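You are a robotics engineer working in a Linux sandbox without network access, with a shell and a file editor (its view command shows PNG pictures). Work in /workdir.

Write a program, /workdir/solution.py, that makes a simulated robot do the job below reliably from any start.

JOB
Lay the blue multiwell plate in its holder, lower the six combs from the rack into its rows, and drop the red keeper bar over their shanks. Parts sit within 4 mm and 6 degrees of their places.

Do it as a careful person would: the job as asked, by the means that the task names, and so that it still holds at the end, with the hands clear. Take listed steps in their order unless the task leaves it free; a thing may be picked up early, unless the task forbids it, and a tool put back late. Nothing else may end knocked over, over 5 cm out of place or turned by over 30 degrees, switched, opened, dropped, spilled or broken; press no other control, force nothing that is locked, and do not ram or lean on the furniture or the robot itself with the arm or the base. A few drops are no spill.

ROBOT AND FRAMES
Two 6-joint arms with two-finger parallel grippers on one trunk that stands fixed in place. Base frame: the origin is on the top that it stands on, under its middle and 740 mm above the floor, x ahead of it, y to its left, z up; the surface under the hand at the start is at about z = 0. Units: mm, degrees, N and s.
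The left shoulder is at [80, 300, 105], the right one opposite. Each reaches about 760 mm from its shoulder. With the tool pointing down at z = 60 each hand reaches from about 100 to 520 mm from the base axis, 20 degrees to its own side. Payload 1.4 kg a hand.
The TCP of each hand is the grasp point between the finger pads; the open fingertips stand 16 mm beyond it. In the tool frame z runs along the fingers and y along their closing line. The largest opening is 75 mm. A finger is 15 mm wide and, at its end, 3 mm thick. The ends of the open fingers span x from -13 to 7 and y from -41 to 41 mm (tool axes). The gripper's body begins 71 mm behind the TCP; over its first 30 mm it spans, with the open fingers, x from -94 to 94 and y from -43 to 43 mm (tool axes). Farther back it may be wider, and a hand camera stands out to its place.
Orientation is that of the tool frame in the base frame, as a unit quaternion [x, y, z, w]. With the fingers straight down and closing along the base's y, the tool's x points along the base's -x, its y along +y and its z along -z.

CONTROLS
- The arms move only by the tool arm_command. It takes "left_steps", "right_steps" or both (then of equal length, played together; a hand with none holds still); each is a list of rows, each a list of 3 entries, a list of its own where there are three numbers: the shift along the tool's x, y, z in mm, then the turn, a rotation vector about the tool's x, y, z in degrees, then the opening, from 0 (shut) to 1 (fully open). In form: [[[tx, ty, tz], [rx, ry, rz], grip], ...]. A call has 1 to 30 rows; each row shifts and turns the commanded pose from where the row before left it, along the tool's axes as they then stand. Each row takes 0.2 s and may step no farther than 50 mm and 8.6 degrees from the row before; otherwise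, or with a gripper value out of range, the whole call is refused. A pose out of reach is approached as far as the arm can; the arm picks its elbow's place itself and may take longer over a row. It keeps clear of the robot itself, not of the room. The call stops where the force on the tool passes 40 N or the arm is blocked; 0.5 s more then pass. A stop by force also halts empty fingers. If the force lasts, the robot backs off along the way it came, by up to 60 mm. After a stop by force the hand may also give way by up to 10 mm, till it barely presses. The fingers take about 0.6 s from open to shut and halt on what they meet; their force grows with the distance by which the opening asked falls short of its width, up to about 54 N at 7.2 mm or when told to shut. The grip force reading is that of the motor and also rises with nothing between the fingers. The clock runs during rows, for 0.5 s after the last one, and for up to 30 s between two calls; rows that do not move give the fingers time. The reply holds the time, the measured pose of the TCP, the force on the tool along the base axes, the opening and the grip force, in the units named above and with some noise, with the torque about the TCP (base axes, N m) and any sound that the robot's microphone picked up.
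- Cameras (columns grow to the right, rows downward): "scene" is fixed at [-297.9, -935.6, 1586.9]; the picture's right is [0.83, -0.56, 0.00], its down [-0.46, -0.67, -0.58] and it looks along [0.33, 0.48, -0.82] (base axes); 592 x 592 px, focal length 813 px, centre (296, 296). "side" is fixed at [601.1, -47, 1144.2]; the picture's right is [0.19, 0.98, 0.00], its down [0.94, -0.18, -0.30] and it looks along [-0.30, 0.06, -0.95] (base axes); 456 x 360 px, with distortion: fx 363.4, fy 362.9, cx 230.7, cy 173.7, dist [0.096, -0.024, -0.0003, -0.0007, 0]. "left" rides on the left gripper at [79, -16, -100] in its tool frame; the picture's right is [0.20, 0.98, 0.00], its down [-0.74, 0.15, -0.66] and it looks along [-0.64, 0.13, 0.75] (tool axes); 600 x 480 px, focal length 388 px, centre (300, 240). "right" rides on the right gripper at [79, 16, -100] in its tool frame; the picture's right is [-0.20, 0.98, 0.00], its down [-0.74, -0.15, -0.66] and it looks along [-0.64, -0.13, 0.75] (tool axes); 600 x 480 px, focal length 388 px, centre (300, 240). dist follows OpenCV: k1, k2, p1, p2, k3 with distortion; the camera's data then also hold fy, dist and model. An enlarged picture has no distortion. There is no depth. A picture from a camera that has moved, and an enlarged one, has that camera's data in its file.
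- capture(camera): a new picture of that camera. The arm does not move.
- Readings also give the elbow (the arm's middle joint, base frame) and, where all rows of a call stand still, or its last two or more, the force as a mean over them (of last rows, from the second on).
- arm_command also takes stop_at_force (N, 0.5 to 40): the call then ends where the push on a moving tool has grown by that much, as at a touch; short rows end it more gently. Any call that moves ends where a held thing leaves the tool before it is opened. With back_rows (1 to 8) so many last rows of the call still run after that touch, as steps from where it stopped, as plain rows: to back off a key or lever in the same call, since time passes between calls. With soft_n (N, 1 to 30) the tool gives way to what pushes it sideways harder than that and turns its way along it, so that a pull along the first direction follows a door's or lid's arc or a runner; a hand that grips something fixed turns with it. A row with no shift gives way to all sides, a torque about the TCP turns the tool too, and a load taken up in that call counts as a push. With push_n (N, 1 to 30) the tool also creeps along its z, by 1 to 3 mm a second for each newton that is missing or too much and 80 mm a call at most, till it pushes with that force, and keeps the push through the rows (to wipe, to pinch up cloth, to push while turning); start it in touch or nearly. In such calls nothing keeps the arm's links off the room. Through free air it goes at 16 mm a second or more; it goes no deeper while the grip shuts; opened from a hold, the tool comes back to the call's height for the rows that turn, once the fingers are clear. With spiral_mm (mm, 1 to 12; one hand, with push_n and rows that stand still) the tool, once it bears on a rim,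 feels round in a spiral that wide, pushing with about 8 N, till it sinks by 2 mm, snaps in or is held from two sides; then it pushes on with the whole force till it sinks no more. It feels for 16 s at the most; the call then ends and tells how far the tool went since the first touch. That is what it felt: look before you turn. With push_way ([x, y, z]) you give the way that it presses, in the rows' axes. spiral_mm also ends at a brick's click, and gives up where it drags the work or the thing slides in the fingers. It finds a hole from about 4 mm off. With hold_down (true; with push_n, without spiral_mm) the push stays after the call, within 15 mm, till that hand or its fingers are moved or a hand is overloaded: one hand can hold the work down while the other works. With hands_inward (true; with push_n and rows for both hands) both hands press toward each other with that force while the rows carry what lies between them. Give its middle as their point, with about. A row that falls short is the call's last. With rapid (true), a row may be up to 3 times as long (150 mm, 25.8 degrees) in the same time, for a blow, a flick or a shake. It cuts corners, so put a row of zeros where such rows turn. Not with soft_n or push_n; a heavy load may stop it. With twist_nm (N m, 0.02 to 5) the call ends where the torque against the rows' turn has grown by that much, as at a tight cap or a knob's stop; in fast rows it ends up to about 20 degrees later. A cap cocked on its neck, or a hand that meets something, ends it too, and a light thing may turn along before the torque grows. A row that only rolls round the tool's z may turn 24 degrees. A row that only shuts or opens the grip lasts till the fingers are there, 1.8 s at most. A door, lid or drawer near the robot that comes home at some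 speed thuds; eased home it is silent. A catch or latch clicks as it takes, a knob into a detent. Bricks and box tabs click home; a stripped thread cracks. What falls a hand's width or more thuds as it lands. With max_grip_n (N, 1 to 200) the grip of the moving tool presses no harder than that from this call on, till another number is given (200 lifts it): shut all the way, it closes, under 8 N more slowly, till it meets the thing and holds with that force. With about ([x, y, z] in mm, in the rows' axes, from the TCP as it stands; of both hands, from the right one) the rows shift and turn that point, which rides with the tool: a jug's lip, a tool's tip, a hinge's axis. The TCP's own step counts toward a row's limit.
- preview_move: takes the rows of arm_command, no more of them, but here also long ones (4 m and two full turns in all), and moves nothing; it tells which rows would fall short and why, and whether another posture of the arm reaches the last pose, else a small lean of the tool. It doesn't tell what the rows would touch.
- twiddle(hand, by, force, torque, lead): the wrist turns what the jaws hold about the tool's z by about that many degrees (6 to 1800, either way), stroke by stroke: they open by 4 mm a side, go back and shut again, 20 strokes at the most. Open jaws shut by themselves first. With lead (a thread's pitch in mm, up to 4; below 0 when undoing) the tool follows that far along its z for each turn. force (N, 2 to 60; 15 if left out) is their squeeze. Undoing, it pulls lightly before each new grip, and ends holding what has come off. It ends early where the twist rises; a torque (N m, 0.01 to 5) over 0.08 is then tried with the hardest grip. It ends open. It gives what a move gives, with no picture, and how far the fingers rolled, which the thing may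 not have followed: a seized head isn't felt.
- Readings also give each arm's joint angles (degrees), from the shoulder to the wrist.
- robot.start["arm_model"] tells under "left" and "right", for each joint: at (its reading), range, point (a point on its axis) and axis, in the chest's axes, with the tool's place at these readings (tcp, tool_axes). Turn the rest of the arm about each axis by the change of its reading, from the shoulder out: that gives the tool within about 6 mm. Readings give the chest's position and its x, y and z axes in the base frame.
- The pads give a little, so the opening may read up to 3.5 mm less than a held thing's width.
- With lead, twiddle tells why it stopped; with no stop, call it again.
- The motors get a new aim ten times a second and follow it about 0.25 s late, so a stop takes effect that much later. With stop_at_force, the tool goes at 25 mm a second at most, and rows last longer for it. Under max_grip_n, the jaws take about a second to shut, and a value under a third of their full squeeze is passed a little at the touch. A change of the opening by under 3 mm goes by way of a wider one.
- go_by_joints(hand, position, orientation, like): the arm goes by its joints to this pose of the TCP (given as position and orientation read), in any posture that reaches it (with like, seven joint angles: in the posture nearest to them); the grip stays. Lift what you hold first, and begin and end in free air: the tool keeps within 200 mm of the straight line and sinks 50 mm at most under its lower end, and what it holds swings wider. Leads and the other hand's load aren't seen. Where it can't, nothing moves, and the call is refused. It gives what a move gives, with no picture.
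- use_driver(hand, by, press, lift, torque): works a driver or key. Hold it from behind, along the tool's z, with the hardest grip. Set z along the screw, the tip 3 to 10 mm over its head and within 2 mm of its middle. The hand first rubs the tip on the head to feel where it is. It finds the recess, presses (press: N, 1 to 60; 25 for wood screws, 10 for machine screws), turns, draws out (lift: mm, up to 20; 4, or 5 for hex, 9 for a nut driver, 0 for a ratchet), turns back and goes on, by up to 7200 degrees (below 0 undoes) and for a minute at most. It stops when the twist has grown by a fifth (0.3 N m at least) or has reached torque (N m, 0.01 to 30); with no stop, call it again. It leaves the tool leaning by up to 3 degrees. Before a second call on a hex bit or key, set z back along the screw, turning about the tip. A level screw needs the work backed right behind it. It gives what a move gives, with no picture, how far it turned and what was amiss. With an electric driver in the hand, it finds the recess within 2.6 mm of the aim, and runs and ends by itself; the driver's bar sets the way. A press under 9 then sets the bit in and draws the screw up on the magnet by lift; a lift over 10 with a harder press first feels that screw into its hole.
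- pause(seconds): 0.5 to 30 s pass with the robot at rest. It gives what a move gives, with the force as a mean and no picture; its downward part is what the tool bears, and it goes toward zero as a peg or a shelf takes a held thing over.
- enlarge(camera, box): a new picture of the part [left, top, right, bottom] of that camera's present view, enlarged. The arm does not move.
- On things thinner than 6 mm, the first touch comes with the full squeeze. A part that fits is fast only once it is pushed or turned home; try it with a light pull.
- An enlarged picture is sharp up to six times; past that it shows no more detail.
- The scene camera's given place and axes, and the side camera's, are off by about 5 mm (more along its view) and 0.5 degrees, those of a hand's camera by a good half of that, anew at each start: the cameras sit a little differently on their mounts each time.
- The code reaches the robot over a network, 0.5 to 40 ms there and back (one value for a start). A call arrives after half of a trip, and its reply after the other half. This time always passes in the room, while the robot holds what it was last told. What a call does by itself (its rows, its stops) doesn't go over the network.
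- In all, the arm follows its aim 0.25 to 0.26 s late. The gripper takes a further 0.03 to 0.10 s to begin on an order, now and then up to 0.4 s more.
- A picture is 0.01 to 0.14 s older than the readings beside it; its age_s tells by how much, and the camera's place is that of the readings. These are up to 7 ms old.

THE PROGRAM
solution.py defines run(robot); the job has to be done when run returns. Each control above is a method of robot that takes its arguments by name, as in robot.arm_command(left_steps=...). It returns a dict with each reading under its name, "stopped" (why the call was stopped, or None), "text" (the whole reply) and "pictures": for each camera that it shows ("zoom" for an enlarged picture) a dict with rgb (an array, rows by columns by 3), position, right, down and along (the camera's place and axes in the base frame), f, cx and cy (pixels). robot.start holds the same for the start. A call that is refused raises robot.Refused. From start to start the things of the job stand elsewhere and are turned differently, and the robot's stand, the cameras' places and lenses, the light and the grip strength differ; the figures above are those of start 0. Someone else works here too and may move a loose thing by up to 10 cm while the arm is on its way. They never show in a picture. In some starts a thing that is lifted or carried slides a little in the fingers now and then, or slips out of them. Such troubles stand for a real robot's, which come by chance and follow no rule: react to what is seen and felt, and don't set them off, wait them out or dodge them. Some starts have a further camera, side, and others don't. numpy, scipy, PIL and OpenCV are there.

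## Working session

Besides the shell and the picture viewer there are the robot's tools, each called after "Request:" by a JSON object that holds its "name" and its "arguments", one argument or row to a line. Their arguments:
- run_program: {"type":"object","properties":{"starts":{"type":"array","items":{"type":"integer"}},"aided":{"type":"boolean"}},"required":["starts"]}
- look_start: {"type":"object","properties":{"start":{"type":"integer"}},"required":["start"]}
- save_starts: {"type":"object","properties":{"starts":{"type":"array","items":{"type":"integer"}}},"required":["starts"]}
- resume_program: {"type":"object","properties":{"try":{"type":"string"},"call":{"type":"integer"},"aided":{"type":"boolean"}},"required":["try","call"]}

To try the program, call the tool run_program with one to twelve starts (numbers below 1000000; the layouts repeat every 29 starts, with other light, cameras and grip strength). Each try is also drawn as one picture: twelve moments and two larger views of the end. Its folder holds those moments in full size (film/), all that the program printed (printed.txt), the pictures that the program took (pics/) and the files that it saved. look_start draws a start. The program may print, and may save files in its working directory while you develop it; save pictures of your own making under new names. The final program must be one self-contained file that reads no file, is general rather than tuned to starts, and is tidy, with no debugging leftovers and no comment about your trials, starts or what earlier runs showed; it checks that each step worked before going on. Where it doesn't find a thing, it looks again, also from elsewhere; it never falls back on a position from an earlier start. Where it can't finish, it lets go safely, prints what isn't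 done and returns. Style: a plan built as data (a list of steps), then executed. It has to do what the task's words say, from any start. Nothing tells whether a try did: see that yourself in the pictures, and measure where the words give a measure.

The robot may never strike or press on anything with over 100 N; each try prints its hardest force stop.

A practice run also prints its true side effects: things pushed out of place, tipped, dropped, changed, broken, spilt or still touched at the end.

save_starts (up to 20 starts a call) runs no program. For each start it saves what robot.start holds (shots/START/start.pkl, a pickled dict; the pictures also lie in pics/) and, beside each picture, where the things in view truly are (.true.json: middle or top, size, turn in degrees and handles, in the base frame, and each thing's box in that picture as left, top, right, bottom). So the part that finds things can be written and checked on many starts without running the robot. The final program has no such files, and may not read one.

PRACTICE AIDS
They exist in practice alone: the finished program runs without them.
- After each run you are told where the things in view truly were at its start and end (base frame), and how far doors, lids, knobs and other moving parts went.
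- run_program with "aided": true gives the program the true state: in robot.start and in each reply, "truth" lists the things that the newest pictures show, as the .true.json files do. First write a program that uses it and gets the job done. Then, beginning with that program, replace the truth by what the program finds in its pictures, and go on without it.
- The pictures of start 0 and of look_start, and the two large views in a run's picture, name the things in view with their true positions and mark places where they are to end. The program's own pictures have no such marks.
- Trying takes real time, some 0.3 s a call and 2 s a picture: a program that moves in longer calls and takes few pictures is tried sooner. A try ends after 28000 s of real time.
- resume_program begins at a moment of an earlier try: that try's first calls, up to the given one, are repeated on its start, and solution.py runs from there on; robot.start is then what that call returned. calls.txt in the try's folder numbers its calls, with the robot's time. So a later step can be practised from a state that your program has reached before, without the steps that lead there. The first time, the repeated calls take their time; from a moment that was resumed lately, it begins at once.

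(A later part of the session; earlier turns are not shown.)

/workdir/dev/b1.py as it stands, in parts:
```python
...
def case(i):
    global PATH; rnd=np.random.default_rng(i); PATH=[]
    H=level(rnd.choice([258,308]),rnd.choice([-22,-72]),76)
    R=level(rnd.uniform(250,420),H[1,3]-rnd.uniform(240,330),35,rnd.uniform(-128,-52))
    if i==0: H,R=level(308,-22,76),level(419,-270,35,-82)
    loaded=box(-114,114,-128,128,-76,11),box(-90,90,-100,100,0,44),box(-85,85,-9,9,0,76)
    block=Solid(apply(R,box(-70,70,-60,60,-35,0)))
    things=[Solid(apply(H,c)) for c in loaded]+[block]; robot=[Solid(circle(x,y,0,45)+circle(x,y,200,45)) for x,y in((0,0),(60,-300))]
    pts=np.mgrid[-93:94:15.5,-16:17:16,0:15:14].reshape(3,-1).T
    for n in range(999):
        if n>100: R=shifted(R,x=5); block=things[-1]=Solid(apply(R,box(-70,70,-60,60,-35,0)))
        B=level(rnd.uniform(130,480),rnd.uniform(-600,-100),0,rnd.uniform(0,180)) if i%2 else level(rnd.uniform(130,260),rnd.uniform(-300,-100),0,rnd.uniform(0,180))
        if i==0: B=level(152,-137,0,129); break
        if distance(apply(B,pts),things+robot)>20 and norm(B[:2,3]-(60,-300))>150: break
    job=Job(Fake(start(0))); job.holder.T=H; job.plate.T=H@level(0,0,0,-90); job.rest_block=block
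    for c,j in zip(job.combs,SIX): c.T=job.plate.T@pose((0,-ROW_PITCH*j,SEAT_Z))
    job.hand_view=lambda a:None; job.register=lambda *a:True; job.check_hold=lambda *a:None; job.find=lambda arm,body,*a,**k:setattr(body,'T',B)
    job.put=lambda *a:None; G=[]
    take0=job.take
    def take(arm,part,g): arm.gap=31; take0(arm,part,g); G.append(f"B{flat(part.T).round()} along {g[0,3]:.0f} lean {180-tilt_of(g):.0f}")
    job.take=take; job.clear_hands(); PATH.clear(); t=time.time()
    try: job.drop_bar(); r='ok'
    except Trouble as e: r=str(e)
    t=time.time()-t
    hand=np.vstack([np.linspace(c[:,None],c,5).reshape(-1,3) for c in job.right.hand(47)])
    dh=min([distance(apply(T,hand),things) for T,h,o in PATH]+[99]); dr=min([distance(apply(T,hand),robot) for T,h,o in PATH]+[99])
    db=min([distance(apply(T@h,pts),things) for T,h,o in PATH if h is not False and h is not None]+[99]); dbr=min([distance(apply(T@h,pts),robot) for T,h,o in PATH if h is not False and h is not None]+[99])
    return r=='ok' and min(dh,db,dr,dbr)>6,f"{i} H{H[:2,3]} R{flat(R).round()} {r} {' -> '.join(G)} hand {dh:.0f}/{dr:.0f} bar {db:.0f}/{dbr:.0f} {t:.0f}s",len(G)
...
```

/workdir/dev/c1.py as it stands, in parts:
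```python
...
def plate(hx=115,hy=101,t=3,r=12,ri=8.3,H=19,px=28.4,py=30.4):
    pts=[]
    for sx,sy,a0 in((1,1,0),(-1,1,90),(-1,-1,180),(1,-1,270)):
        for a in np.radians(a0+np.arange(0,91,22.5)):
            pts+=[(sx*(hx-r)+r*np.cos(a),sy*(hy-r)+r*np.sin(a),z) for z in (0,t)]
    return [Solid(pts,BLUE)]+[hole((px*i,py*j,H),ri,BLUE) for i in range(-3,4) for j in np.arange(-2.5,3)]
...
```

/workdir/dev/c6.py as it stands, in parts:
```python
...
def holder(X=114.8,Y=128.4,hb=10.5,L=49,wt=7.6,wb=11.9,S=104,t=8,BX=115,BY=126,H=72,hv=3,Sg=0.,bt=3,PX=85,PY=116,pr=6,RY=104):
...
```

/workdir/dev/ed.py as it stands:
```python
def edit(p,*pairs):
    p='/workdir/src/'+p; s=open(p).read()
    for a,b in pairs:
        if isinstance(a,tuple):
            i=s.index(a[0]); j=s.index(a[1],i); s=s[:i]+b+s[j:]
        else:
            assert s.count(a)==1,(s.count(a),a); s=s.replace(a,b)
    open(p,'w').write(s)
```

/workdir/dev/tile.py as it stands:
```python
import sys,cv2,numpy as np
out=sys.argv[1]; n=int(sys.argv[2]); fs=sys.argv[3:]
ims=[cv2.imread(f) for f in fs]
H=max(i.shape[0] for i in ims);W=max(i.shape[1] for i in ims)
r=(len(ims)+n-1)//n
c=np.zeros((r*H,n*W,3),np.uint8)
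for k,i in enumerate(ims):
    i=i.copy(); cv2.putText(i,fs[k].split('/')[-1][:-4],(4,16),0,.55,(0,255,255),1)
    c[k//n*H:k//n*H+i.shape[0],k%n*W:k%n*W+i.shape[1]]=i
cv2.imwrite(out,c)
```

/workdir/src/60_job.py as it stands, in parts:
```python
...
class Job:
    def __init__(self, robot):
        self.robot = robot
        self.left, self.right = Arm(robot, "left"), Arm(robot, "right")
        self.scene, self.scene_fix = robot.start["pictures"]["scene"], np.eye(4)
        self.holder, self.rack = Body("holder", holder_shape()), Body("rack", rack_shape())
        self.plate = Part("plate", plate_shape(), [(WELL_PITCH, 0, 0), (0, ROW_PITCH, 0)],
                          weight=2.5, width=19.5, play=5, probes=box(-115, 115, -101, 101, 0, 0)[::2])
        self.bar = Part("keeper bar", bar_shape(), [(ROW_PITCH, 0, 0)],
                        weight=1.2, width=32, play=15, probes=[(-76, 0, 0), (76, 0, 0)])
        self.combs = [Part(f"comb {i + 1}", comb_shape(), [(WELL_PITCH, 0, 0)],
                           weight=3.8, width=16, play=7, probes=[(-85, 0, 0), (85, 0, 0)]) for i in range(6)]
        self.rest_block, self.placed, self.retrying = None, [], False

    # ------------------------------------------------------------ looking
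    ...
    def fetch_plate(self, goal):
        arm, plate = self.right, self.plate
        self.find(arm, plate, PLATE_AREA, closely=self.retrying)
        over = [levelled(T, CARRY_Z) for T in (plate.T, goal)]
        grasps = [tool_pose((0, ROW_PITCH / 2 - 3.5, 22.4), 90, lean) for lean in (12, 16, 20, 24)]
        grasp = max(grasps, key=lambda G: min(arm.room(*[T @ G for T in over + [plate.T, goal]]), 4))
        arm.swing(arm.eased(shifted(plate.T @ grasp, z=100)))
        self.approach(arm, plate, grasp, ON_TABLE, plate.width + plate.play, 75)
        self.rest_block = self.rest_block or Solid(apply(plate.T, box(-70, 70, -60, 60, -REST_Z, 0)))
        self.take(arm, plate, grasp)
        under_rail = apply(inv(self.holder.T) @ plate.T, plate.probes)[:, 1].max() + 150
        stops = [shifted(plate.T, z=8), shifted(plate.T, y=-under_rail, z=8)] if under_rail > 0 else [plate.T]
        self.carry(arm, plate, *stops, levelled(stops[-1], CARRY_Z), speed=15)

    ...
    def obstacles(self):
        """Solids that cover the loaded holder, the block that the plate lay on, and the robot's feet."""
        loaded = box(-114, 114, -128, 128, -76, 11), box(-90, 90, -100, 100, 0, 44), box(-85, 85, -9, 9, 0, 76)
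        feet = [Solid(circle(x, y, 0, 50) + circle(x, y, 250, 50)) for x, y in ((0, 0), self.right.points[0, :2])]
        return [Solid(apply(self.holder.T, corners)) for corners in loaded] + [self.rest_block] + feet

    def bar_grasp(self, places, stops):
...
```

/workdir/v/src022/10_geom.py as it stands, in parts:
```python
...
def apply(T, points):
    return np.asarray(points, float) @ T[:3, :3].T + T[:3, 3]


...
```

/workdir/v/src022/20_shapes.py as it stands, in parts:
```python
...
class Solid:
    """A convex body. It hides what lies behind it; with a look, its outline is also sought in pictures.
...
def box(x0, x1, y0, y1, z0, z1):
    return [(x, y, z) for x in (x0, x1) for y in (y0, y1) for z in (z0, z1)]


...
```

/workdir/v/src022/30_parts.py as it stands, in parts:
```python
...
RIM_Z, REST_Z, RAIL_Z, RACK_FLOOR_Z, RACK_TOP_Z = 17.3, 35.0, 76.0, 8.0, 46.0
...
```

Request:
{"name": "run_program", "arguments": {
  "starts": [82,111,140,169,78,79,80,81,83,84,85,86],
  "aided": true
}}

```text
start 82: the program ran to its end; ended at 54 s after 49 calls; force stops 0; side effects: none; picture: runs/023_start82/film.png
truly, at the start (base frame, mm): blue multiwell plate middle [419.0, -270.0, 44.0], turned -82.0 degrees; slim pipette comb middle [333.0, 209.0, 81.0], turned -21.0 degrees; slim pipette comb middle [348.0, 248.0, 81.0], turned -21.0 degrees; slim pipette comb middle [361.0, 284.0, 81.0], turned -21.0 degrees; slim pipette comb middle [378.0, 327.0, 81.0], turned -21.0 degrees; slim pipette comb middle [393.0, 366.0, 81.0], turned -21.0 degrees; slim pipette comb middle [407.0, 405.0, 81.0], turned -21.0 degrees; keeper bar middle [152.0, -137.0, 7.0], turned -141.0 degrees; six-row rack middle [370.0, 305.0, 23.0], turned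 -21.0 degrees; rest block middle [419.0, -270.0, 17.0], turned -82.0 degrees; leaflet middle [643.0, 45.0, 142.0], turned -91.0 degrees; plate case middle [638.0, 403.0, 43.0], turned -91.0 degrees; tube case middle [638.0, -447.0, 43.0], turned -89.0 degrees
truly, at the end (base frame, mm): blue multiwell plate middle [307.0, -23.0, 86.0], turned -90.0 degrees; slim pipette comb middle [333.0, 209.0, 81.0], turned -21.0 degrees; slim pipette comb middle [348.0, 248.0, 81.0], turned -21.0 degrees; slim pipette comb middle [361.0, 284.0, 81.0], turned -21.0 degrees; slim pipette comb middle [378.0, 327.0, 81.0], turned -21.0 degrees; slim pipette comb middle [393.0, 366.0, 81.0], turned -21.0 degrees; slim pipette comb middle [407.0, 405.0, 81.0], turned -21.0 degrees; keeper bar middle [152.0, -137.0, 7.0], turned -141.0 degrees; six-row rack middle [370.0, 305.0, 23.0], turned -21.0 degrees; rest block middle [419.0, -270.0, 17.0], turned -82.0 degrees
Traceback (most recent call last):
  File "solution.py", line 1465, in run
    _run0(r)
    ~~~~~^^^
  File "solution.py", line 1293, in run
    if not attempt(job, step, arguments):
           ~~~~~~~^^^^^^^^^^^^^^^^^^^^^^
  File "solution.py", line 1282, in attempt
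    if works(step, job, *arguments):
       ~~~~~^^^^^^^^^^^^^^^^^^^^^^^
  File "solution.py", line 1271, in works
    action(job, *arguments)
    ~~~~~~^^^^^^^^^^^^^^^^^
  File "solution.py", line 1460, in go
    _pk.dump(_state(job), open(f'state_{i + 1}.pkl', 'wb'))
    ~~~~~~~~^^^^^^^^^^^^^^^^^^^^^^^^^^^^^^^^^^^^^^^^^^^^^^^
_pickle.PicklingError: Can't pickle <class '<run_path>.Solid'>: import of module '<run_path>' failed

start 111: the program ran to its end; ended at 54 s after 48 calls; force stops 0; side effects: none; picture: runs/023_start111/film.png
truly, at the start (base frame, mm): blue multiwell plate middle [419.0, -270.0, 44.0], turned -82.0 degrees; slim pipette comb middle [333.0, 206.0, 81.0], turned -21.0 degrees; slim pipette comb middle [348.0, 248.0, 81.0], turned -21.0 degrees; slim pipette comb middle [363.0, 287.0, 81.0], turned -21.0 degrees; slim pipette comb middle [378.0, 327.0, 81.0], turned -21.0 degrees; slim pipette comb middle [393.0, 366.0, 81.0], turned -21.0 degrees; slim pipette comb middle [407.0, 405.0, 81.0], turned -21.0 degrees; keeper bar middle [152.0, -137.0, 7.0], turned -141.0 degrees; rest block middle [419.0, -270.0, 17.0], turned -82.0 degrees; six-row rack middle [370.0, 305.0, 23.0], turned -21.0 degrees; tube case middle [638.0, -447.0, 43.0], turned -89.0 degrees; leaflet middle [643.0, 45.0, 142.0], turned -91.0 degrees; plate case middle [638.0, 403.0, 43.0], turned -91.0 degrees
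truly, at the end (base frame, mm): blue multiwell plate middle [308.0, -22.0, 86.0], turned -90.0 degrees; slim pipette comb middle [333.0, 206.0, 81.0], turned -21.0 degrees; slim pipette comb middle [348.0, 248.0, 81.0], turned -21.0 degrees; slim pipette comb middle [363.0, 287.0, 81.0], turned -21.0 degrees; slim pipette comb middle [378.0, 327.0, 81.0], turned -21.0 degrees; slim pipette comb middle [393.0, 366.0, 81.0], turned -21.0 degrees; slim pipette comb middle [407.0, 405.0, 81.0], turned -21.0 degrees; keeper bar middle [152.0, -137.0, 7.0], turned -141.0 degrees; six-row rack middle [370.0, 305.0, 23.0], turned -21.0 degrees; rest block middle [419.0, -270.0, 17.0], turned -82.0 degrees
Traceback (most recent call last):
  File "solution.py", line 1465, in run
    _run0(r)
    ~~~~~^^^
  File "solution.py", line 1293, in run
    if not attempt(job, step, arguments):
           ~~~~~~~^^^^^^^^^^^^^^^^^^^^^^
  File "solution.py", line 1282, in attempt
    if works(step, job, *arguments):
       ~~~~~^^^^^^^^^^^^^^^^^^^^^^^
  File "solution.py", line 1271, in works
    action(job, *arguments)
    ~~~~~~^^^^^^^^^^^^^^^^^
  File "solution.py", line 1460, in go
    _pk.dump(_state(job), open(f'state_{i + 1}.pkl', 'wb'))
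    ~~~~~~~~^^^^^^^^^^^^^^^^^^^^^^^^^^^^^^^^^^^^^^^^^^^^^^^
_pickle.PicklingError: Can't pickle <class '<run_path>.Solid'>: import of module '<run_path>' failed

start 140: the program ran to its end; ended at 54 s after 48 calls; force stops 0; side effects: none; picture: runs/023_start140/film.png
truly, at the start (base frame, mm): blue multiwell plate middle [419.0, -270.0, 44.0], turned -82.0 degrees; slim pipette comb middle [333.0, 209.0, 81.0], turned -21.0 degrees; slim pipette comb middle [348.0, 248.0, 81.0], turned -21.0 degrees; slim pipette comb middle [362.0, 285.0, 81.0], turned -21.0 degrees; slim pipette comb middle [378.0, 327.0, 81.0], turned -21.0 degrees; slim pipette comb middle [393.0, 366.0, 81.0], turned -21.0 degrees; slim pipette comb middle [407.0, 405.0, 81.0], turned -21.0 degrees; keeper bar middle [152.0, -137.0, 7.0], turned -141.0 degrees; rest block middle [419.0, -270.0, 17.0], turned -82.0 degrees; six-row rack middle [370.0, 305.0, 23.0], turned -21.0 degrees; tube case middle [638.0, -447.0, 43.0], turned -89.0 degrees; leaflet middle [643.0, 45.0, 142.0], turned -91.0 degrees; plate case middle [638.0, 403.0, 43.0], turned -91.0 degrees
truly, at the end (base frame, mm): blue multiwell plate middle [307.0, -22.0, 86.0], turned -90.0 degrees; slim pipette comb middle [333.0, 209.0, 81.0], turned -21.0 degrees; slim pipette comb middle [348.0, 248.0, 81.0], turned -21.0 degrees; slim pipette comb middle [362.0, 285.0, 81.0], turned -21.0 degrees; slim pipette comb middle [378.0, 327.0, 81.0], turned -21.0 degrees; slim pipette comb middle [393.0, 366.0, 81.0], turned -21.0 degrees; slim pipette comb middle [407.0, 405.0, 81.0], turned -21.0 degrees; keeper bar middle [152.0, -137.0, 7.0], turned -141.0 degrees; six-row rack middle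 [370.0, 305.0, 23.0], turned -21.0 degrees; rest block middle [419.0, -270.0, 17.0], turned -82.0 degrees
Traceback (most recent call last):
  File "solution.py", line 1465, in run
    _run0(r)
    ~~~~~^^^
  File "solution.py", line 1293, in run
    if not attempt(job, step, arguments):
           ~~~~~~~^^^^^^^^^^^^^^^^^^^^^^
  File "solution.py", line 1282, in attempt
    if works(step, job, *arguments):
       ~~~~~^^^^^^^^^^^^^^^^^^^^^^^
  File "solution.py", line 1271, in works
    action(job, *arguments)
    ~~~~~~^^^^^^^^^^^^^^^^^
  File "solution.py", line 1460, in go
    _pk.dump(_state(job), open(f'state_{i + 1}.pkl', 'wb'))
    ~~~~~~~~^^^^^^^^^^^^^^^^^^^^^^^^^^^^^^^^^^^^^^^^^^^^^^^
_pickle.PicklingError: Can't pickle <class '<run_path>.Solid'>: import of module '<run_path>' failed

start 169: the program ran to its end; ended at 51 s after 43 calls; force stops 0; side effects: none; picture: runs/023_start169/film.png
truly, at the start (base frame, mm): blue multiwell plate middle [419.0, -270.0, 44.0], turned -82.0 degrees; slim pipette comb middle [333.0, 209.0, 81.0], turned -21.0 degrees; slim pipette comb middle [348.0, 248.0, 81.0], turned -21.0 degrees; slim pipette comb middle [362.0, 285.0, 81.0], turned -21.0 degrees; slim pipette comb middle [378.0, 327.0, 81.0], turned -21.0 degrees; slim pipette comb middle [393.0, 366.0, 81.0], turned -21.0 degrees; slim pipette comb middle [407.0, 405.0, 81.0], turned -21.0 degrees; keeper bar middle [152.0, -137.0, 7.0], turned -141.0 degrees; rest block middle [419.0, -270.0, 17.0], turned -82.0 degrees; six-row rack middle [370.0, 305.0, 23.0], turned -21.0 degrees; tube case middle [638.0, -447.0, 43.0], turned -89.0 degrees; leaflet middle [643.0, 45.0, 142.0], turned -91.0 degrees; plate case middle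 [638.0, 403.0, 43.0], turned -91.0 degrees
truly, at the end (base frame, mm): blue multiwell plate middle [309.0, -22.0, 86.0], turned -90.0 degrees; slim pipette comb middle [333.0, 209.0, 81.0], turned -21.0 degrees; slim pipette comb middle [348.0, 248.0, 81.0], turned -21.0 degrees; slim pipette comb middle [362.0, 285.0, 81.0], turned -21.0 degrees; slim pipette comb middle [378.0, 327.0, 81.0], turned -21.0 degrees; slim pipette comb middle [393.0, 366.0, 81.0], turned -21.0 degrees; slim pipette comb middle [407.0, 405.0, 81.0], turned -21.0 degrees; keeper bar middle [152.0, -137.0, 7.0], turned -141.0 degrees; six-row rack middle [370.0, 305.0, 23.0], turned -21.0 degrees; rest block middle [419.0, -270.0, 17.0], turned -82.0 degrees
Traceback (most recent call last):
  File "solution.py", line 1465, in run
    _run0(r)
    ~~~~~^^^
  File "solution.py", line 1293, in run
    if not attempt(job, step, arguments):
           ~~~~~~~^^^^^^^^^^^^^^^^^^^^^^
  File "solution.py", line 1282, in attempt
    if works(step, job, *arguments):
       ~~~~~^^^^^^^^^^^^^^^^^^^^^^^
  File "solution.py", line 1271, in works
    action(job, *arguments)
    ~~~~~~^^^^^^^^^^^^^^^^^
  File "solution.py", line 1460, in go
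    _pk.dump(_state(job), open(f'state_{i + 1}.pkl', 'wb'))
    ~~~~~~~~^^^^^^^^^^^^^^^^^^^^^^^^^^^^^^^^^^^^^^^^^^^^^^^
_pickle.PicklingError: Can't pickle <class '<run_path>.Solid'>: import of module '<run_path>' failed

start 78: the program ran to its end; ended at 52 s after 44 calls; force stops 0; side effects: none; picture: runs/023_start78/film.png
truly, at the start (base frame, mm): blue multiwell plate middle [333.0, -294.0, 44.0], turned -86.0 degrees; slim pipette comb middle [379.0, 155.0, 81.0], turned 1.0 degrees; slim pipette comb middle [378.0, 197.0, 81.0], turned 1.0 degrees; slim pipette comb middle [377.0, 239.0, 81.0], turned 1.0 degrees; slim pipette comb middle [376.0, 281.0, 81.0], turned 1.0 degrees; slim pipette comb middle [374.0, 323.0, 81.0], turned 1.0 degrees; slim pipette comb middle [373.0, 365.0, 81.0], turned 1.0 degrees; keeper bar middle [450.0, -513.0, 7.0], turned 141.0 degrees; six-row rack middle [376.0, 258.0, 23.0], turned 1.0 degrees; rest block middle [333.0, -294.0, 17.0], turned -86.0 degrees; tube case middle [638.0, -447.0, 43.0], turned -89.0 degrees; leaflet middle [594.0, -39.0, 142.0], turned -90.0 degrees; plate case middle [638.0, 403.0, 43.0], turned -92.0 degrees
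truly, at the end (base frame, mm): blue multiwell plate middle [308.0, -23.0, 86.0], turned -90.0 degrees; slim pipette comb middle [379.0, 155.0, 81.0], turned 1.0 degrees; slim pipette comb middle [378.0, 197.0, 81.0], turned 1.0 degrees; slim pipette comb middle [377.0, 239.0, 81.0], turned 1.0 degrees; slim pipette comb middle [376.0, 281.0, 81.0], turned 1.0 degrees; slim pipette comb middle [374.0, 323.0, 81.0], turned 1.0 degrees; slim pipette comb middle [373.0, 365.0, 81.0], turned 1.0 degrees; keeper bar middle [450.0, -513.0, 7.0], turned 141.0 degrees; rest block middle [333.0, -294.0, 17.0], turned -86.0 degrees; six-row rack middle [376.0, 258.0, 23.0], turned 1.0 degrees
Traceback (most recent call last):
  File "solution.py", line 1465, in run
    _run0(r)
    ~~~~~^^^
  File "solution.py", line 1293, in run
    if not attempt(job, step, arguments):
           ~~~~~~~^^^^^^^^^^^^^^^^^^^^^^
  File "solution.py", line 1282, in attempt
    if works(step, job, *arguments):
       ~~~~~^^^^^^^^^^^^^^^^^^^^^^^
  File "solution.py", line 1271, in works
    action(job, *arguments)
    ~~~~~~^^^^^^^^^^^^^^^^^
  File "solution.py", line 1460, in go
    _pk.dump(_state(job), open(f'state_{i + 1}.pkl', 'wb'))
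    ~~~~~~~~^^^^^^^^^^^^^^^^^^^^^^^^^^^^^^^^^^^^^^^^^^^^^^^
_pickle.PicklingError: Can't pickle <class '<run_path>.Solid'>: import of module '<run_path>' failed

start 79: the program ran to its end; ended at 62 s after 50 calls; force stops 0; side effects: none; picture: runs/023_start79/film.png
truly, at the start (base frame, mm): blue multiwell plate middle [353.0, -320.0, 44.0], turned -109.0 degrees; slim pipette comb middle [365.0, 204.0, 81.0], turned -3.0 degrees; slim pipette comb middle [368.0, 246.0, 81.0], turned -3.0 degrees; slim pipette comb middle [370.0, 288.0, 81.0], turned -3.0 degrees; slim pipette comb middle [372.0, 330.0, 81.0], turned -3.0 degrees; slim pipette comb middle [375.0, 372.0, 81.0], turned -3.0 degrees; slim pipette comb middle [377.0, 414.0, 81.0], turned -3.0 degrees; keeper bar middle [409.0, -505.0, 7.0], turned 134.0 degrees; rest block middle [353.0, -320.0, 17.0], turned -109.0 degrees; six-row rack middle [371.0, 307.0, 23.0], turned -3.0 degrees; tube case middle [588.0, -447.0, 43.0], turned -89.0 degrees; leaflet middle [598.0, -40.0, 142.0], turned -90.0 degrees; plate case middle [588.0, 403.0, 43.0], turned -92.0 degrees
truly, at the end (base frame, mm): blue multiwell plate middle [257.0, -23.0, 86.0], turned -90.0 degrees; slim pipette comb middle [365.0, 204.0, 81.0], turned -3.0 degrees; slim pipette comb middle [368.0, 246.0, 81.0], turned -3.0 degrees; slim pipette comb middle [370.0, 288.0, 81.0], turned -3.0 degrees; slim pipette comb middle [372.0, 330.0, 81.0], turned -3.0 degrees; slim pipette comb middle [375.0, 372.0, 81.0], turned -3.0 degrees; slim pipette comb middle [377.0, 414.0, 81.0], turned -3.0 degrees; keeper bar middle [409.0, -505.0, 7.0], turned 134.0 degrees; rest block middle [353.0, -320.0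, 17.0], turned -109.0 degrees; six-row rack middle [371.0, 307.0, 23.0], turned -3.0 degrees
Traceback (most recent call last):
  File "solution.py", line 1465, in run
    _run0(r)
    ~~~~~^^^
  File "solution.py", line 1293, in run
    if not attempt(job, step, arguments):
           ~~~~~~~^^^^^^^^^^^^^^^^^^^^^^
  File "solution.py", line 1282, in attempt
    if works(step, job, *arguments):
       ~~~~~^^^^^^^^^^^^^^^^^^^^^^^
  File "solution.py", line 1271, in works
    action(job, *arguments)
    ~~~~~~^^^^^^^^^^^^^^^^^
  File "solution.py", line 1460, in go
    _pk.dump(_state(job), open(f'state_{i + 1}.pkl', 'wb'))
    ~~~~~~~~^^^^^^^^^^^^^^^^^^^^^^^^^^^^^^^^^^^^^^^^^^^^^^^
_pickle.PicklingError: Can't pickle <class '<run_path>.Solid'>: import of module '<run_path>' failed

start 80: the program ran to its end; ended at 55 s after 44 calls; force stops 0; side effects: none; picture: runs/023_start80/film.png
truly, at the start (base frame, mm): blue multiwell plate middle [279.0, -315.0, 44.0], turned -111.0 degrees; slim pipette comb middle [258.0, 173.0, 81.0], turned 2.0 degrees; slim pipette comb middle [256.0, 215.0, 81.0], turned 2.0 degrees; slim pipette comb middle [256.0, 254.0, 81.0], turned 2.0 degrees; slim pipette comb middle [254.0, 295.0, 81.0], turned 2.0 degrees; slim pipette comb middle [253.0, 341.0, 81.0], turned 2.0 degrees; slim pipette comb middle [252.0, 383.0, 81.0], turned 2.0 degrees; keeper bar middle [294.0, -563.0, 7.0], turned -142.0 degrees; rest block middle [279.0, -315.0, 17.0], turned -111.0 degrees; six-row rack middle [255.0, 276.0, 23.0], turned 2.0 degrees; plate case middle [588.0, 353.0, 43.0], turned -92.0 degrees; leaflet middle [541.0, -119.0, 142.0], turned -96.0 degrees; tube case middle [588.0, -497.0, 43.0], turned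 -89.0 degrees
truly, at the end (base frame, mm): blue multiwell plate middle [258.0, -73.0, 86.0], turned -90.0 degrees; slim pipette comb middle [258.0, 173.0, 81.0], turned 2.0 degrees; slim pipette comb middle [256.0, 215.0, 81.0], turned 2.0 degrees; slim pipette comb middle [256.0, 254.0, 81.0], turned 2.0 degrees; slim pipette comb middle [254.0, 295.0, 81.0], turned 2.0 degrees; slim pipette comb middle [253.0, 341.0, 81.0], turned 2.0 degrees; slim pipette comb middle [252.0, 383.0, 81.0], turned 2.0 degrees; keeper bar middle [294.0, -563.0, 7.0], turned -142.0 degrees; rest block middle [279.0, -315.0, 17.0], turned -111.0 degrees; six-row rack middle [255.0, 276.0, 23.0], turned 2.0 degrees; leaflet middle [541.0, -119.0, 142.0], turned -96.0 degrees
Traceback (most recent call last):
  File "solution.py", line 1465, in run
    _run0(r)
    ~~~~~^^^
  File "solution.py", line 1293, in run
    if not attempt(job, step, arguments):
           ~~~~~~~^^^^^^^^^^^^^^^^^^^^^^
  File "solution.py", line 1282, in attempt
    if works(step, job, *arguments):
       ~~~~~^^^^^^^^^^^^^^^^^^^^^^^
  File "solution.py", line 1271, in works
    action(job, *arguments)
    ~~~~~~^^^^^^^^^^^^^^^^^
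  File "solution.py", line 1460, in go
    _pk.dump(_state(job), open(f'state_{i + 1}.pkl', 'wb'))
    ~~~~~~~~^^^^^^^^^^^^^^^^^^^^^^^^^^^^^^^^^^^^^^^^^^^^^^^
_pickle.PicklingError: Can't pickle <class '<run_path>.Solid'>: import of module '<run_path>' failed

start 81: the program ran to its end; ended at 55 s after 48 calls; force stops 0; side effects: none; picture: runs/023_start81/film.png
truly, at the start (base frame, mm): blue multiwell plate middle [311.0, -354.0, 44.0], turned -106.0 degrees; slim pipette comb middle [247.0, 191.0, 81.0], turned -9.0 degrees; slim pipette comb middle [253.0, 228.0, 81.0], turned -9.0 degrees; slim pipette comb middle [259.0, 274.0, 81.0], turned -9.0 degrees; slim pipette comb middle [266.0, 315.0, 81.0], turned -9.0 degrees; slim pipette comb middle [272.0, 357.0, 81.0], turned -9.0 degrees; slim pipette comb middle [278.0, 398.0, 81.0], turned -9.0 degrees; keeper bar middle [373.0, -485.0, 7.0], turned -98.0 degrees; rest block middle [311.0, -354.0, 17.0], turned -106.0 degrees; six-row rack middle [262.0, 293.0, 23.0], turned -9.0 degrees; leaflet middle [558.0, -92.0, 142.0], turned -83.0 degrees; plate case middle [588.0, 353.0, 43.0], turned -91.0 degrees; tube case middle [588.0, -497.0, 43.0], turned -88.0 degrees
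truly, at the end (base frame, mm): blue multiwell plate middle [257.0, -72.0, 86.0], turned -90.0 degrees; slim pipette comb middle [247.0, 191.0, 81.0], turned -9.0 degrees; slim pipette comb middle [253.0, 228.0, 81.0], turned -9.0 degrees; slim pipette comb middle [259.0, 274.0, 81.0], turned -9.0 degrees; slim pipette comb middle [266.0, 315.0, 81.0], turned -9.0 degrees; slim pipette comb middle [272.0, 357.0, 81.0], turned -9.0 degrees; slim pipette comb middle [278.0, 398.0, 81.0], turned -9.0 degrees; keeper bar middle [373.0, -485.0, 7.0], turned -98.0 degrees; rest block middle [311.0, -354.0, 17.0], turned -106.0 degrees; six-row rack middle [262.0, 293.0, 23.0], turned -9.0 degrees
Traceback (most recent call last):
  File "solution.py", line 1465, in run
    _run0(r)
    ~~~~~^^^
  File "solution.py", line 1293, in run
    if not attempt(job, step, arguments):
           ~~~~~~~^^^^^^^^^^^^^^^^^^^^^^
  File "solution.py", line 1282, in attempt
    if works(step, job, *arguments):
       ~~~~~^^^^^^^^^^^^^^^^^^^^^^^
  File "solution.py", line 1271, in works
    action(job, *arguments)
    ~~~~~~^^^^^^^^^^^^^^^^^
  File "solution.py", line 1460, in go
    _pk.dump(_state(job), open(f'state_{i + 1}.pkl', 'wb'))
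    ~~~~~~~~^^^^^^^^^^^^^^^^^^^^^^^^^^^^^^^^^^^^^^^^^^^^^^^
_pickle.PicklingError: Can't pickle <class '<run_path>.Solid'>: import of module '<run_path>' failed

start 83: the program ran to its end; ended at 54 s after 45 calls; force stops 0; side effects: none; picture: runs/023_start83/film.png
truly, at the start (base frame, mm): blue multiwell plate middle [317.0, -348.0, 44.0], turned -64.0 degrees; slim pipette comb middle [291.0, 157.0, 81.0], turned -27.0 degrees; slim pipette comb middle [310.0, 195.0, 81.0], turned -27.0 degrees; slim pipette comb middle [328.0, 232.0, 81.0], turned -27.0 degrees; slim pipette comb middle [348.0, 269.0, 81.0], turned -27.0 degrees; slim pipette comb middle [366.0, 307.0, 81.0], turned -27.0 degrees; slim pipette comb middle [386.0, 344.0, 81.0], turned -27.0 degrees; keeper bar middle [383.0, -549.0, 7.0], turned -111.0 degrees; rest block middle [317.0, -348.0, 17.0], turned -64.0 degrees; six-row rack middle [337.0, 249.0, 23.0], turned -27.0 degrees; tube case middle [588.0, -497.0, 43.0], turned -89.0 degrees; plate case middle [588.0, 353.0, 43.0], turned -92.0 degrees; leaflet middle [589.0, -33.0, 142.0], turned -88.0 degrees
truly, at the end (base frame, mm): blue multiwell plate middle [257.0, -72.0, 86.0], turned -90.0 degrees; slim pipette comb middle [291.0, 157.0, 81.0], turned -27.0 degrees; slim pipette comb middle [310.0, 195.0, 81.0], turned -27.0 degrees; slim pipette comb middle [328.0, 232.0, 81.0], turned -27.0 degrees; slim pipette comb middle [348.0, 269.0, 81.0], turned -27.0 degrees; slim pipette comb middle [366.0, 307.0, 81.0], turned -27.0 degrees; slim pipette comb middle [386.0, 344.0, 81.0], turned -27.0 degrees; keeper bar middle [383.0, -549.0, 7.0], turned -111.0 degrees; rest block middle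 [317.0, -348.0, 17.0], turned -64.0 degrees; six-row rack middle [337.0, 249.0, 23.0], turned -27.0 degrees
Traceback (most recent call last):
  File "solution.py", line 1465, in run
    _run0(r)
    ~~~~~^^^
  File "solution.py", line 1293, in run
    if not attempt(job, step, arguments):
           ~~~~~~~^^^^^^^^^^^^^^^^^^^^^^
  File "solution.py", line 1282, in attempt
    if works(step, job, *arguments):
       ~~~~~^^^^^^^^^^^^^^^^^^^^^^^
  File "solution.py", line 1271, in works
    action(job, *arguments)
    ~~~~~~^^^^^^^^^^^^^^^^^
  File "solution.py", line 1460, in go
    _pk.dump(_state(job), open(f'state_{i + 1}.pkl', 'wb'))
    ~~~~~~~~^^^^^^^^^^^^^^^^^^^^^^^^^^^^^^^^^^^^^^^^^^^^^^^
_pickle.PicklingError: Can't pickle <class '<run_path>.Solid'>: import of module '<run_path>' failed

start 84: the program ran to its end; ended at 54 s after 47 calls; force stops 0; side effects: none; picture: runs/023_start84/film.png
truly, at the start (base frame, mm): blue multiwell plate middle [303.0, -281.0, 44.0], turned -72.0 degrees; slim pipette comb middle [252.0, 229.0, 81.0], turned -14.0 degrees; slim pipette comb middle [262.0, 274.0, 81.0], turned -14.0 degrees; slim pipette comb middle [272.0, 315.0, 81.0], turned -14.0 degrees; slim pipette comb middle [282.0, 355.0, 81.0], turned -14.0 degrees; slim pipette comb middle [292.0, 396.0, 81.0], turned -14.0 degrees; slim pipette comb middle [302.0, 437.0, 81.0], turned -14.0 degrees; keeper bar middle [417.0, -428.0, 7.0], turned -105.0 degrees; six-row rack middle [277.0, 333.0, 23.0], turned -14.0 degrees; rest block middle [303.0, -281.0, 17.0], turned -72.0 degrees; tube case middle [638.0, -447.0, 43.0], turned -89.0 degrees; plate case middle [638.0, 403.0, 43.0], turned -92.0 degrees; leaflet middle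 [601.0, 43.0, 142.0], turned -91.0 degrees
truly, at the end (base frame, mm): blue multiwell plate middle [309.0, -23.0, 86.0], turned -90.0 degrees; slim pipette comb middle [252.0, 229.0, 81.0], turned -14.0 degrees; slim pipette comb middle [262.0, 274.0, 81.0], turned -14.0 degrees; slim pipette comb middle [272.0, 315.0, 81.0], turned -14.0 degrees; slim pipette comb middle [282.0, 355.0, 81.0], turned -14.0 degrees; slim pipette comb middle [292.0, 396.0, 81.0], turned -14.0 degrees; slim pipette comb middle [302.0, 437.0, 81.0], turned -14.0 degrees; keeper bar middle [417.0, -428.0, 7.0], turned -105.0 degrees; rest block middle [303.0, -281.0, 17.0], turned -72.0 degrees; six-row rack middle [277.0, 333.0, 23.0], turned -14.0 degrees
Traceback (most recent call last):
  File "solution.py", line 1465, in run
    _run0(r)
    ~~~~~^^^
  File "solution.py", line 1293, in run
    if not attempt(job, step, arguments):
           ~~~~~~~^^^^^^^^^^^^^^^^^^^^^^
  File "solution.py", line 1282, in attempt
    if works(step, job, *arguments):
       ~~~~~^^^^^^^^^^^^^^^^^^^^^^^
  File "solution.py", line 1271, in works
    action(job, *arguments)
    ~~~~~~^^^^^^^^^^^^^^^^^
  File "solution.py", line 1460, in go
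    _pk.dump(_state(job), open(f'state_{i + 1}.pkl', 'wb'))
    ~~~~~~~~^^^^^^^^^^^^^^^^^^^^^^^^^^^^^^^^^^^^^^^^^^^^^^^
_pickle.PicklingError: Can't pickle <class '<run_path>.Solid'>: import of module '<run_path>' failed

start 85: the program ran to its end; ended at 52 s after 43 calls; force stops 0; side effects: none; picture: runs/023_start85/film.png
truly, at the start (base frame, mm): blue multiwell plate middle [375.0, -332.0, 44.0], turned -87.0 degrees; slim pipette comb middle [362.0, 145.0, 81.0], turned 12.0 degrees; slim pipette comb middle [353.0, 187.0, 81.0], turned 12.0 degrees; slim pipette comb middle [345.0, 228.0, 81.0], turned 12.0 degrees; slim pipette comb middle [336.0, 269.0, 81.0], turned 12.0 degrees; slim pipette comb middle [328.0, 310.0, 81.0], turned 12.0 degrees; slim pipette comb middle [319.0, 351.0, 81.0], turned 12.0 degrees; keeper bar middle [332.0, -533.0, 7.0], turned -139.0 degrees; rest block middle [375.0, -332.0, 17.0], turned -87.0 degrees; six-row rack middle [341.0, 246.0, 23.0], turned 12.0 degrees; plate case middle [588.0, 353.0, 43.0], turned -91.0 degrees; tube case middle [588.0, -497.0, 43.0], turned -88.0 degrees; leaflet middle [594.0, -17.0, 142.0], turned -91.0 degrees
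truly, at the end (base frame, mm): blue multiwell plate middle [258.0, -73.0, 86.0], turned -90.0 degrees; slim pipette comb middle [362.0, 145.0, 81.0], turned 12.0 degrees; slim pipette comb middle [353.0, 187.0, 81.0], turned 12.0 degrees; slim pipette comb middle [345.0, 228.0, 81.0], turned 12.0 degrees; slim pipette comb middle [336.0, 269.0, 81.0], turned 12.0 degrees; slim pipette comb middle [328.0, 310.0, 81.0], turned 12.0 degrees; slim pipette comb middle [319.0, 351.0, 81.0], turned 12.0 degrees; keeper bar middle [332.0, -533.0, 7.0], turned -139.0 degrees; rest block middle [375.0, -332.0, 17.0], turned -87.0 degrees; six-row rack middle [341.0, 246.0, 23.0], turned 12.0 degrees
Traceback (most recent call last):
  File "solution.py", line 1465, in run
    _run0(r)
    ~~~~~^^^
  File "solution.py", line 1293, in run
    if not attempt(job, step, arguments):
           ~~~~~~~^^^^^^^^^^^^^^^^^^^^^^
  File "solution.py", line 1282, in attempt
    if works(step, job, *arguments):
       ~~~~~^^^^^^^^^^^^^^^^^^^^^^^
  File "solution.py", line 1271, in works
    action(job, *arguments)
    ~~~~~~^^^^^^^^^^^^^^^^^
  File "solution.py", line 1460, in go
    _pk.dump(_state(job), open(f'state_{i + 1}.pkl', 'wb'))
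    ~~~~~~~~^^^^^^^^^^^^^^^^^^^^^^^^^^^^^^^^^^^^^^^^^^^^^^^
_pickle.PicklingError: Can't pickle <class '<run_path>.Solid'>: import of module '<run_path>' failed

start 86: the program ran to its end; ended at 55 s after 45 calls; force stops 0; side effects: none; picture: runs/023_start86/film.png
truly, at the start (base frame, mm): blue multiwell plate middle [259.0, -392.0, 44.0], turned -116.0 degrees; slim pipette comb middle [368.0, 166.0, 81.0], turned 0.0 degrees; slim pipette comb middle [368.0, 208.0, 81.0], turned 0.0 degrees; slim pipette comb middle [369.0, 250.0, 81.0], turned 0.0 degrees; slim pipette comb middle [369.0, 292.0, 81.0], turned 0.0 degrees; slim pipette comb middle [369.0, 334.0, 81.0], turned 0.0 degrees; slim pipette comb middle [369.0, 376.0, 81.0], turned 0.0 degrees; keeper bar middle [320.0, -542.0, 7.0], turned -88.0 degrees; six-row rack middle [369.0, 269.0, 23.0], turned 0.0 degrees; rest block middle [259.0, -392.0, 17.0], turned -116.0 degrees; leaflet middle [571.0, -124.0, 142.0], turned -84.0 degrees; tube case middle [588.0, -497.0, 43.0], turned -89.0 degrees; plate case middle [588.0, 353.0, 43.0], turned -92.0 degrees
truly, at the end (base frame, mm): blue multiwell plate middle [257.0, -72.0, 86.0], turned -90.0 degrees; slim pipette comb middle [368.0, 166.0, 81.0], turned 0.0 degrees; slim pipette comb middle [368.0, 208.0, 81.0], turned 0.0 degrees; slim pipette comb middle [369.0, 250.0, 81.0], turned 0.0 degrees; slim pipette comb middle [369.0, 292.0, 81.0], turned 0.0 degrees; slim pipette comb middle [369.0, 334.0, 81.0], turned 0.0 degrees; slim pipette comb middle [369.0, 376.0, 81.0], turned 0.0 degrees; keeper bar middle [320.0, -542.0, 7.0], turned -88.0 degrees; rest block middle [259.0, -392.0, 17.0], turned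 -116.0 degrees; six-row rack middle [369.0, 269.0, 23.0], turned 0.0 degrees
Traceback (most recent call last):
  File "solution.py", line 1465, in run
    _run0(r)
    ~~~~~^^^
  File "solution.py", line 1293, in run
    if not attempt(job, step, arguments):
           ~~~~~~~^^^^^^^^^^^^^^^^^^^^^^
  File "solution.py", line 1282, in attempt
    if works(step, job, *arguments):
       ~~~~~^^^^^^^^^^^^^^^^^^^^^^^
  File "solution.py", line 1271, in works
    action(job, *arguments)
    ~~~~~~^^^^^^^^^^^^^^^^^
  File "solution.py", line 1460, in go
    _pk.dump(_state(job), open(f'state_{i + 1}.pkl', 'wb'))
    ~~~~~~~~^^^^^^^^^^^^^^^^^^^^^^^^^^^^^^^^^^^^^^^^^^^^^^^
_pickle.PicklingError: Can't pickle <class '<run_path>.Solid'>: import of module '<run_path>' failed
```

```bash
cd /workdir/dev; python - <<'E'
from ed import edit
edit('60_job.py',
("        self.rest_block, self.placed, self.retrying = None, [], False\n","        self.rest = None  # the top of the block that the plate lies on at first\n        self.placed, self.retrying = [], False\n"),
("        self.rest_block = self.rest_block or Solid(apply(plate.T, box(-70, 70, -60, 60, -REST_Z, 0)))\n","        if self.rest is None:\n            self.rest = plate.T\n"),
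("""        return [Solid(apply(self.holder.T, corners)) for corners in loaded] + [self.rest_block] + feet
""","""        block = Solid(apply(self.rest, box(-70, 70, -60, 60, -REST_Z, 0)))
        return [Solid(apply(self.holder.T, corners)) for corners in loaded] + [block] + feet
"""))
s=open('b1.py').read().replace("job.rest_block=block","job.rest=R")
open('b1.py','w').write(s)
E
OMP_NUM_THREADS=1 python b1.py 0 2; sed -n '/^def _state/,$p' tail.py; cd ..; dev/build.sh
```

```text
0 H[308. -22.] R[ 419. -270.  -82.] ok B[ 152. -137.  129.] along 45 lean 0 -> B[ 291. -408.  -25.] along -5 lean 28 hand 20/26 bar 9/66 3s
1 1 of 1 two-stage 1 0
def _state(job):
    def pack(x):
        if isinstance(x, Body): return ('B', x.name)
        if isinstance(x, list) and x and isinstance(x[0], Body): return ('L', [b.name for b in x])
        return ('V', x)
    bodies = [job.holder, job.plate, job.rack, job.bar] + job.combs
    return dict(n=_N[0], T={b.name: b.T for b in bodies},
                arms={a.side: {k: pack(v) for k, v in a.__dict__.items() if k != 'robot'} for a in (job.left, job.right)},
                job={k: pack(v) for k, v in job.__dict__.items() if k not in ('robot', 'left', 'right')})


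def _restore(job, st):
    bodies = {b.name: b for b in [job.holder, job.plate, job.rack, job.bar] + job.combs}
    un = lambda p: bodies[p[1]] if p[0] == 'B' else [bodies[n] for n in p[1]] if p[0] == 'L' else p[1]
    for n, T in st['T'].items(): bodies[n].T = T
    for a in (job.left, job.right): a.__dict__.update({k: un(v) for k, v in st['arms'][a.side].items()})
    job.__dict__.update({k: un(v) for k, v in st['job'].items()})
    _N[0] = st['n']


_run0 = run


def run(robot):
    global PLAN
    r = _Robot(robot)
    first = 0
    if RESUME:
        r.start = _pk.load(open(f'/workdir/{RESUME[0]}/start.pkl', 'rb'))
        first = RESUME[1]
    _pk.dump(r.start, open('start.pkl', 'wb'))

    def wrapped(i, name, step):
        def go(job, *a):
            if i < first or i > LAST: return
            if RESUME and i == first and not _LOG: _restore(job, _pk.load(open(f'/workdir/{RESUME[0]}/state_{i}.pkl', 'rb')))
            if not _os.path.exists(f'state_{i}.pkl'): _pk.dump(_state(job), open(f'state_{i}.pkl', 'wb'))
            print(f'===== step {i} {name} (after call {_N[0]})')
            try:
                step(job, *a)
            except Trouble as e:
                print(f'!!!!! step {i} call {_N[0]}:', str(e).replace('; the commanded pose is now the measured one', '').split('hand): ')[-1])
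                raise
            except Exception:
                print(_tb.format_exc())
                raise
            _pk.dump(_state(job), open(f'state_{i + 1}.pkl', 'wb'))
        return go
    plan0 = PLAN
    PLAN = [(s[0], wrapped(i, s[0], s[1]), *s[2:]) for i, s in enumerate(PLAN)]
    try:
        _run0(r)
    except Trouble:
        pass
    except Exception:
        print(_tb.format_exc())
    finally:
        PLAN = plan0
        _pk.dump(_LOG, open('log.pkl', 'wb'))
```

Request:
{"name": "run_program", "arguments": {
  "starts": [82,111],
  "aided": true
}}

```text
start 82: the program ran to its end; ended at 453 s after 359 calls; force stops 0; side effects: none; picture: runs/024_start82/film.png
truly, at the start (base frame, mm): blue multiwell plate middle [419.0, -270.0, 44.0], turned -82.0 degrees; slim pipette comb middle [333.0, 209.0, 81.0], turned -21.0 degrees; slim pipette comb middle [348.0, 248.0, 81.0], turned -21.0 degrees; slim pipette comb middle [361.0, 284.0, 81.0], turned -21.0 degrees; slim pipette comb middle [378.0, 327.0, 81.0], turned -21.0 degrees; slim pipette comb middle [393.0, 366.0, 81.0], turned -21.0 degrees; slim pipette comb middle [407.0, 405.0, 81.0], turned -21.0 degrees; keeper bar middle [152.0, -137.0, 7.0], turned -141.0 degrees; six-row rack middle [370.0, 305.0, 23.0], turned -21.0 degrees; rest block middle [419.0, -270.0, 17.0], turned -82.0 degrees; leaflet middle [643.0, 45.0, 142.0], turned -91.0 degrees; plate case middle [638.0, 403.0, 43.0], turned -91.0 degrees; tube case middle [638.0, -447.0, 43.0], turned -89.0 degrees
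truly, at the end (base frame, mm): blue multiwell plate middle [308.0, -23.0, 86.0], turned -90.0 degrees; slim pipette comb middle [385.0, -23.0, 79.0], turned -90.0 degrees; slim pipette comb middle [355.0, -22.0, 79.0], turned -90.0 degrees; slim pipette comb middle [325.0, -23.0, 79.0], turned -90.0 degrees; slim pipette comb middle [294.0, -24.0, 79.0], turned -90.0 degrees; slim pipette comb middle [264.0, -23.0, 79.0], turned -90.0 degrees; slim pipette comb middle [234.0, -24.0, 79.0], turned -90.0 degrees; keeper bar middle [310.0, -23.0, 127.0], turned 90.0 degrees; six-row rack middle [370.0, 305.0, 23.0], turned -21.0 degrees; rest block middle [419.0, -270.0, 17.0], turned -82.0 degrees
!!!!! step 11 call 337: the comb 4 isn't seen in its place
!!!!! step 11 call 341: the comb 2 isn't seen in its place
!!!!! step 11 call 345: the comb 4 isn't seen in its place
!!!!! step 11 call 349: the comb 4 isn't seen in its place
!!!!! step 11 call 353: the comb 4 isn't seen in its place
!!!!! step 11 call 357: the comb 4 isn't seen in its place
Not done: see that all is in place

start 111: the program ran to its end; ended at 439 s after 346 calls; force stops 0; side effects: none; picture: runs/024_start111/film.png
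truly, at the start (base frame, mm): blue multiwell plate middle [419.0, -270.0, 44.0], turned -82.0 degrees; slim pipette comb middle [333.0, 206.0, 81.0], turned -21.0 degrees; slim pipette comb middle [348.0, 248.0, 81.0], turned -21.0 degrees; slim pipette comb middle [363.0, 287.0, 81.0], turned -21.0 degrees; slim pipette comb middle [378.0, 327.0, 81.0], turned -21.0 degrees; slim pipette comb middle [393.0, 366.0, 81.0], turned -21.0 degrees; slim pipette comb middle [407.0, 405.0, 81.0], turned -21.0 degrees; keeper bar middle [152.0, -137.0, 7.0], turned -141.0 degrees; rest block middle [419.0, -270.0, 17.0], turned -82.0 degrees; six-row rack middle [370.0, 305.0, 23.0], turned -21.0 degrees; tube case middle [638.0, -447.0, 43.0], turned -89.0 degrees; leaflet middle [643.0, 45.0, 142.0], turned -91.0 degrees; plate case middle [638.0, 403.0, 43.0], turned -91.0 degrees
truly, at the end (base frame, mm): blue multiwell plate middle [308.0, -22.0, 86.0], turned -90.0 degrees; slim pipette comb middle [385.0, -22.0, 79.0], turned -90.0 degrees; slim pipette comb middle [354.0, -22.0, 79.0], turned -90.0 degrees; slim pipette comb middle [324.0, -21.0, 79.0], turned -90.0 degrees; slim pipette comb middle [294.0, -23.0, 79.0], turned -90.0 degrees; slim pipette comb middle [264.0, -23.0, 79.0], turned -90.0 degrees; slim pipette comb middle [233.0, -23.0, 79.0], turned -90.0 degrees; keeper bar middle [310.0, -22.0, 127.0], turned 90.0 degrees; six-row rack middle [370.0, 305.0, 23.0], turned -21.0 degrees; rest block middle [419.0, -270.0, 17.0], turned -82.0 degrees
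Done: plate, six combs and keeper bar are in place.
```

```bash
cd /workdir; awk '/===== step 11/{f++} f==1' runs/024_start82/debug.txt | cut -c1-170 | head -30; python dev/tile.py /tmp/t.png 2 runs/024_start82/pics/336_right.* runs/024_start82/pics/337_*.png runs/024_start82/o_336_right.jpg runs/024_start82/o_337_zoom.jpg 2>&1 | tail -3; ls runs/024_start82/pics | tail -30 | head -8
```

```text
===== step 11 see that all is in place (after call 335)
   fit 336_right: holder 180/0.79 | cam [-1.9 -0.2  0.3 -0.1 -0.2  0.1]
      right error [-0.2 -0.2  0.3 -0.9  0.2  0.8 -2.8  3.7]
   fit 336_right: comb 1 77/0.61 | cam 
   fit 337_zoom: comb 1 203/0.85 | cam 
      comb 1 [390.9 -21.0 5.6 | -0.0 0.1 -89.9] truth off [ 6.   1.9 -0.4] yaw 0.1 tilt 0
   fit 336_right: comb 2 75/0.51 | cam 
   fit 337_zoom: comb 2 189/0.78 | cam 
      comb 2 [359.4 -22.3 9.2 | 0.3 -0.2 -89.8] truth off [ 4.1 -0.1  3.2] yaw 0.2 tilt 0
   fit 336_right: comb 3 71/0.48 | cam 
   fit 337_zoom: comb 3 109/0.56 | cam 
      comb 3 [330.2 -22.1 8.4 | 0.2 0.2 -89.7] truth off [4.9 0.7 2.4] yaw 0.3 tilt 0
   fit 336_right: comb 4 70/0.55 | cam 
   fit 337_zoom: comb 4 20/0.20 | cam 
      comb 4 [302.0 -21.8 5.3 | 0.3 -0.3 -89.2] truth off [ 7.6  2.6 -0.7] yaw 0.8 tilt 0
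!!!!! step 11 call 337: the comb 4 isn't seen in its place
Trouble: the comb 4 isn't seen in its place
338 t=438.9 l at [172.2 139.6 223.7] miss [-1.3  0.5 -2.3  0.2  0.  -0.1] gap 75.1 F [-0.2, -0.5, -0.7]  
339 t=439.8 r at [ 174.4 -181.4  226.1] miss [ 0.1 -0.5  0.  -0.3 -0.1 -0.3] gap 75.1 F [-0.6, 1.1, 0.3]  
    H=max(i.shape[0] for i in ims);W=max(i.shape[1] for i in ims)
          ^^^^^^^
AttributeError: 'NoneType' object has no attribute 'shape'
367_zoom.json
367_zoom.png
371_left.json
371_left.png
372_zoom.json
372_zoom.png
376_right.json
376_right.png
```

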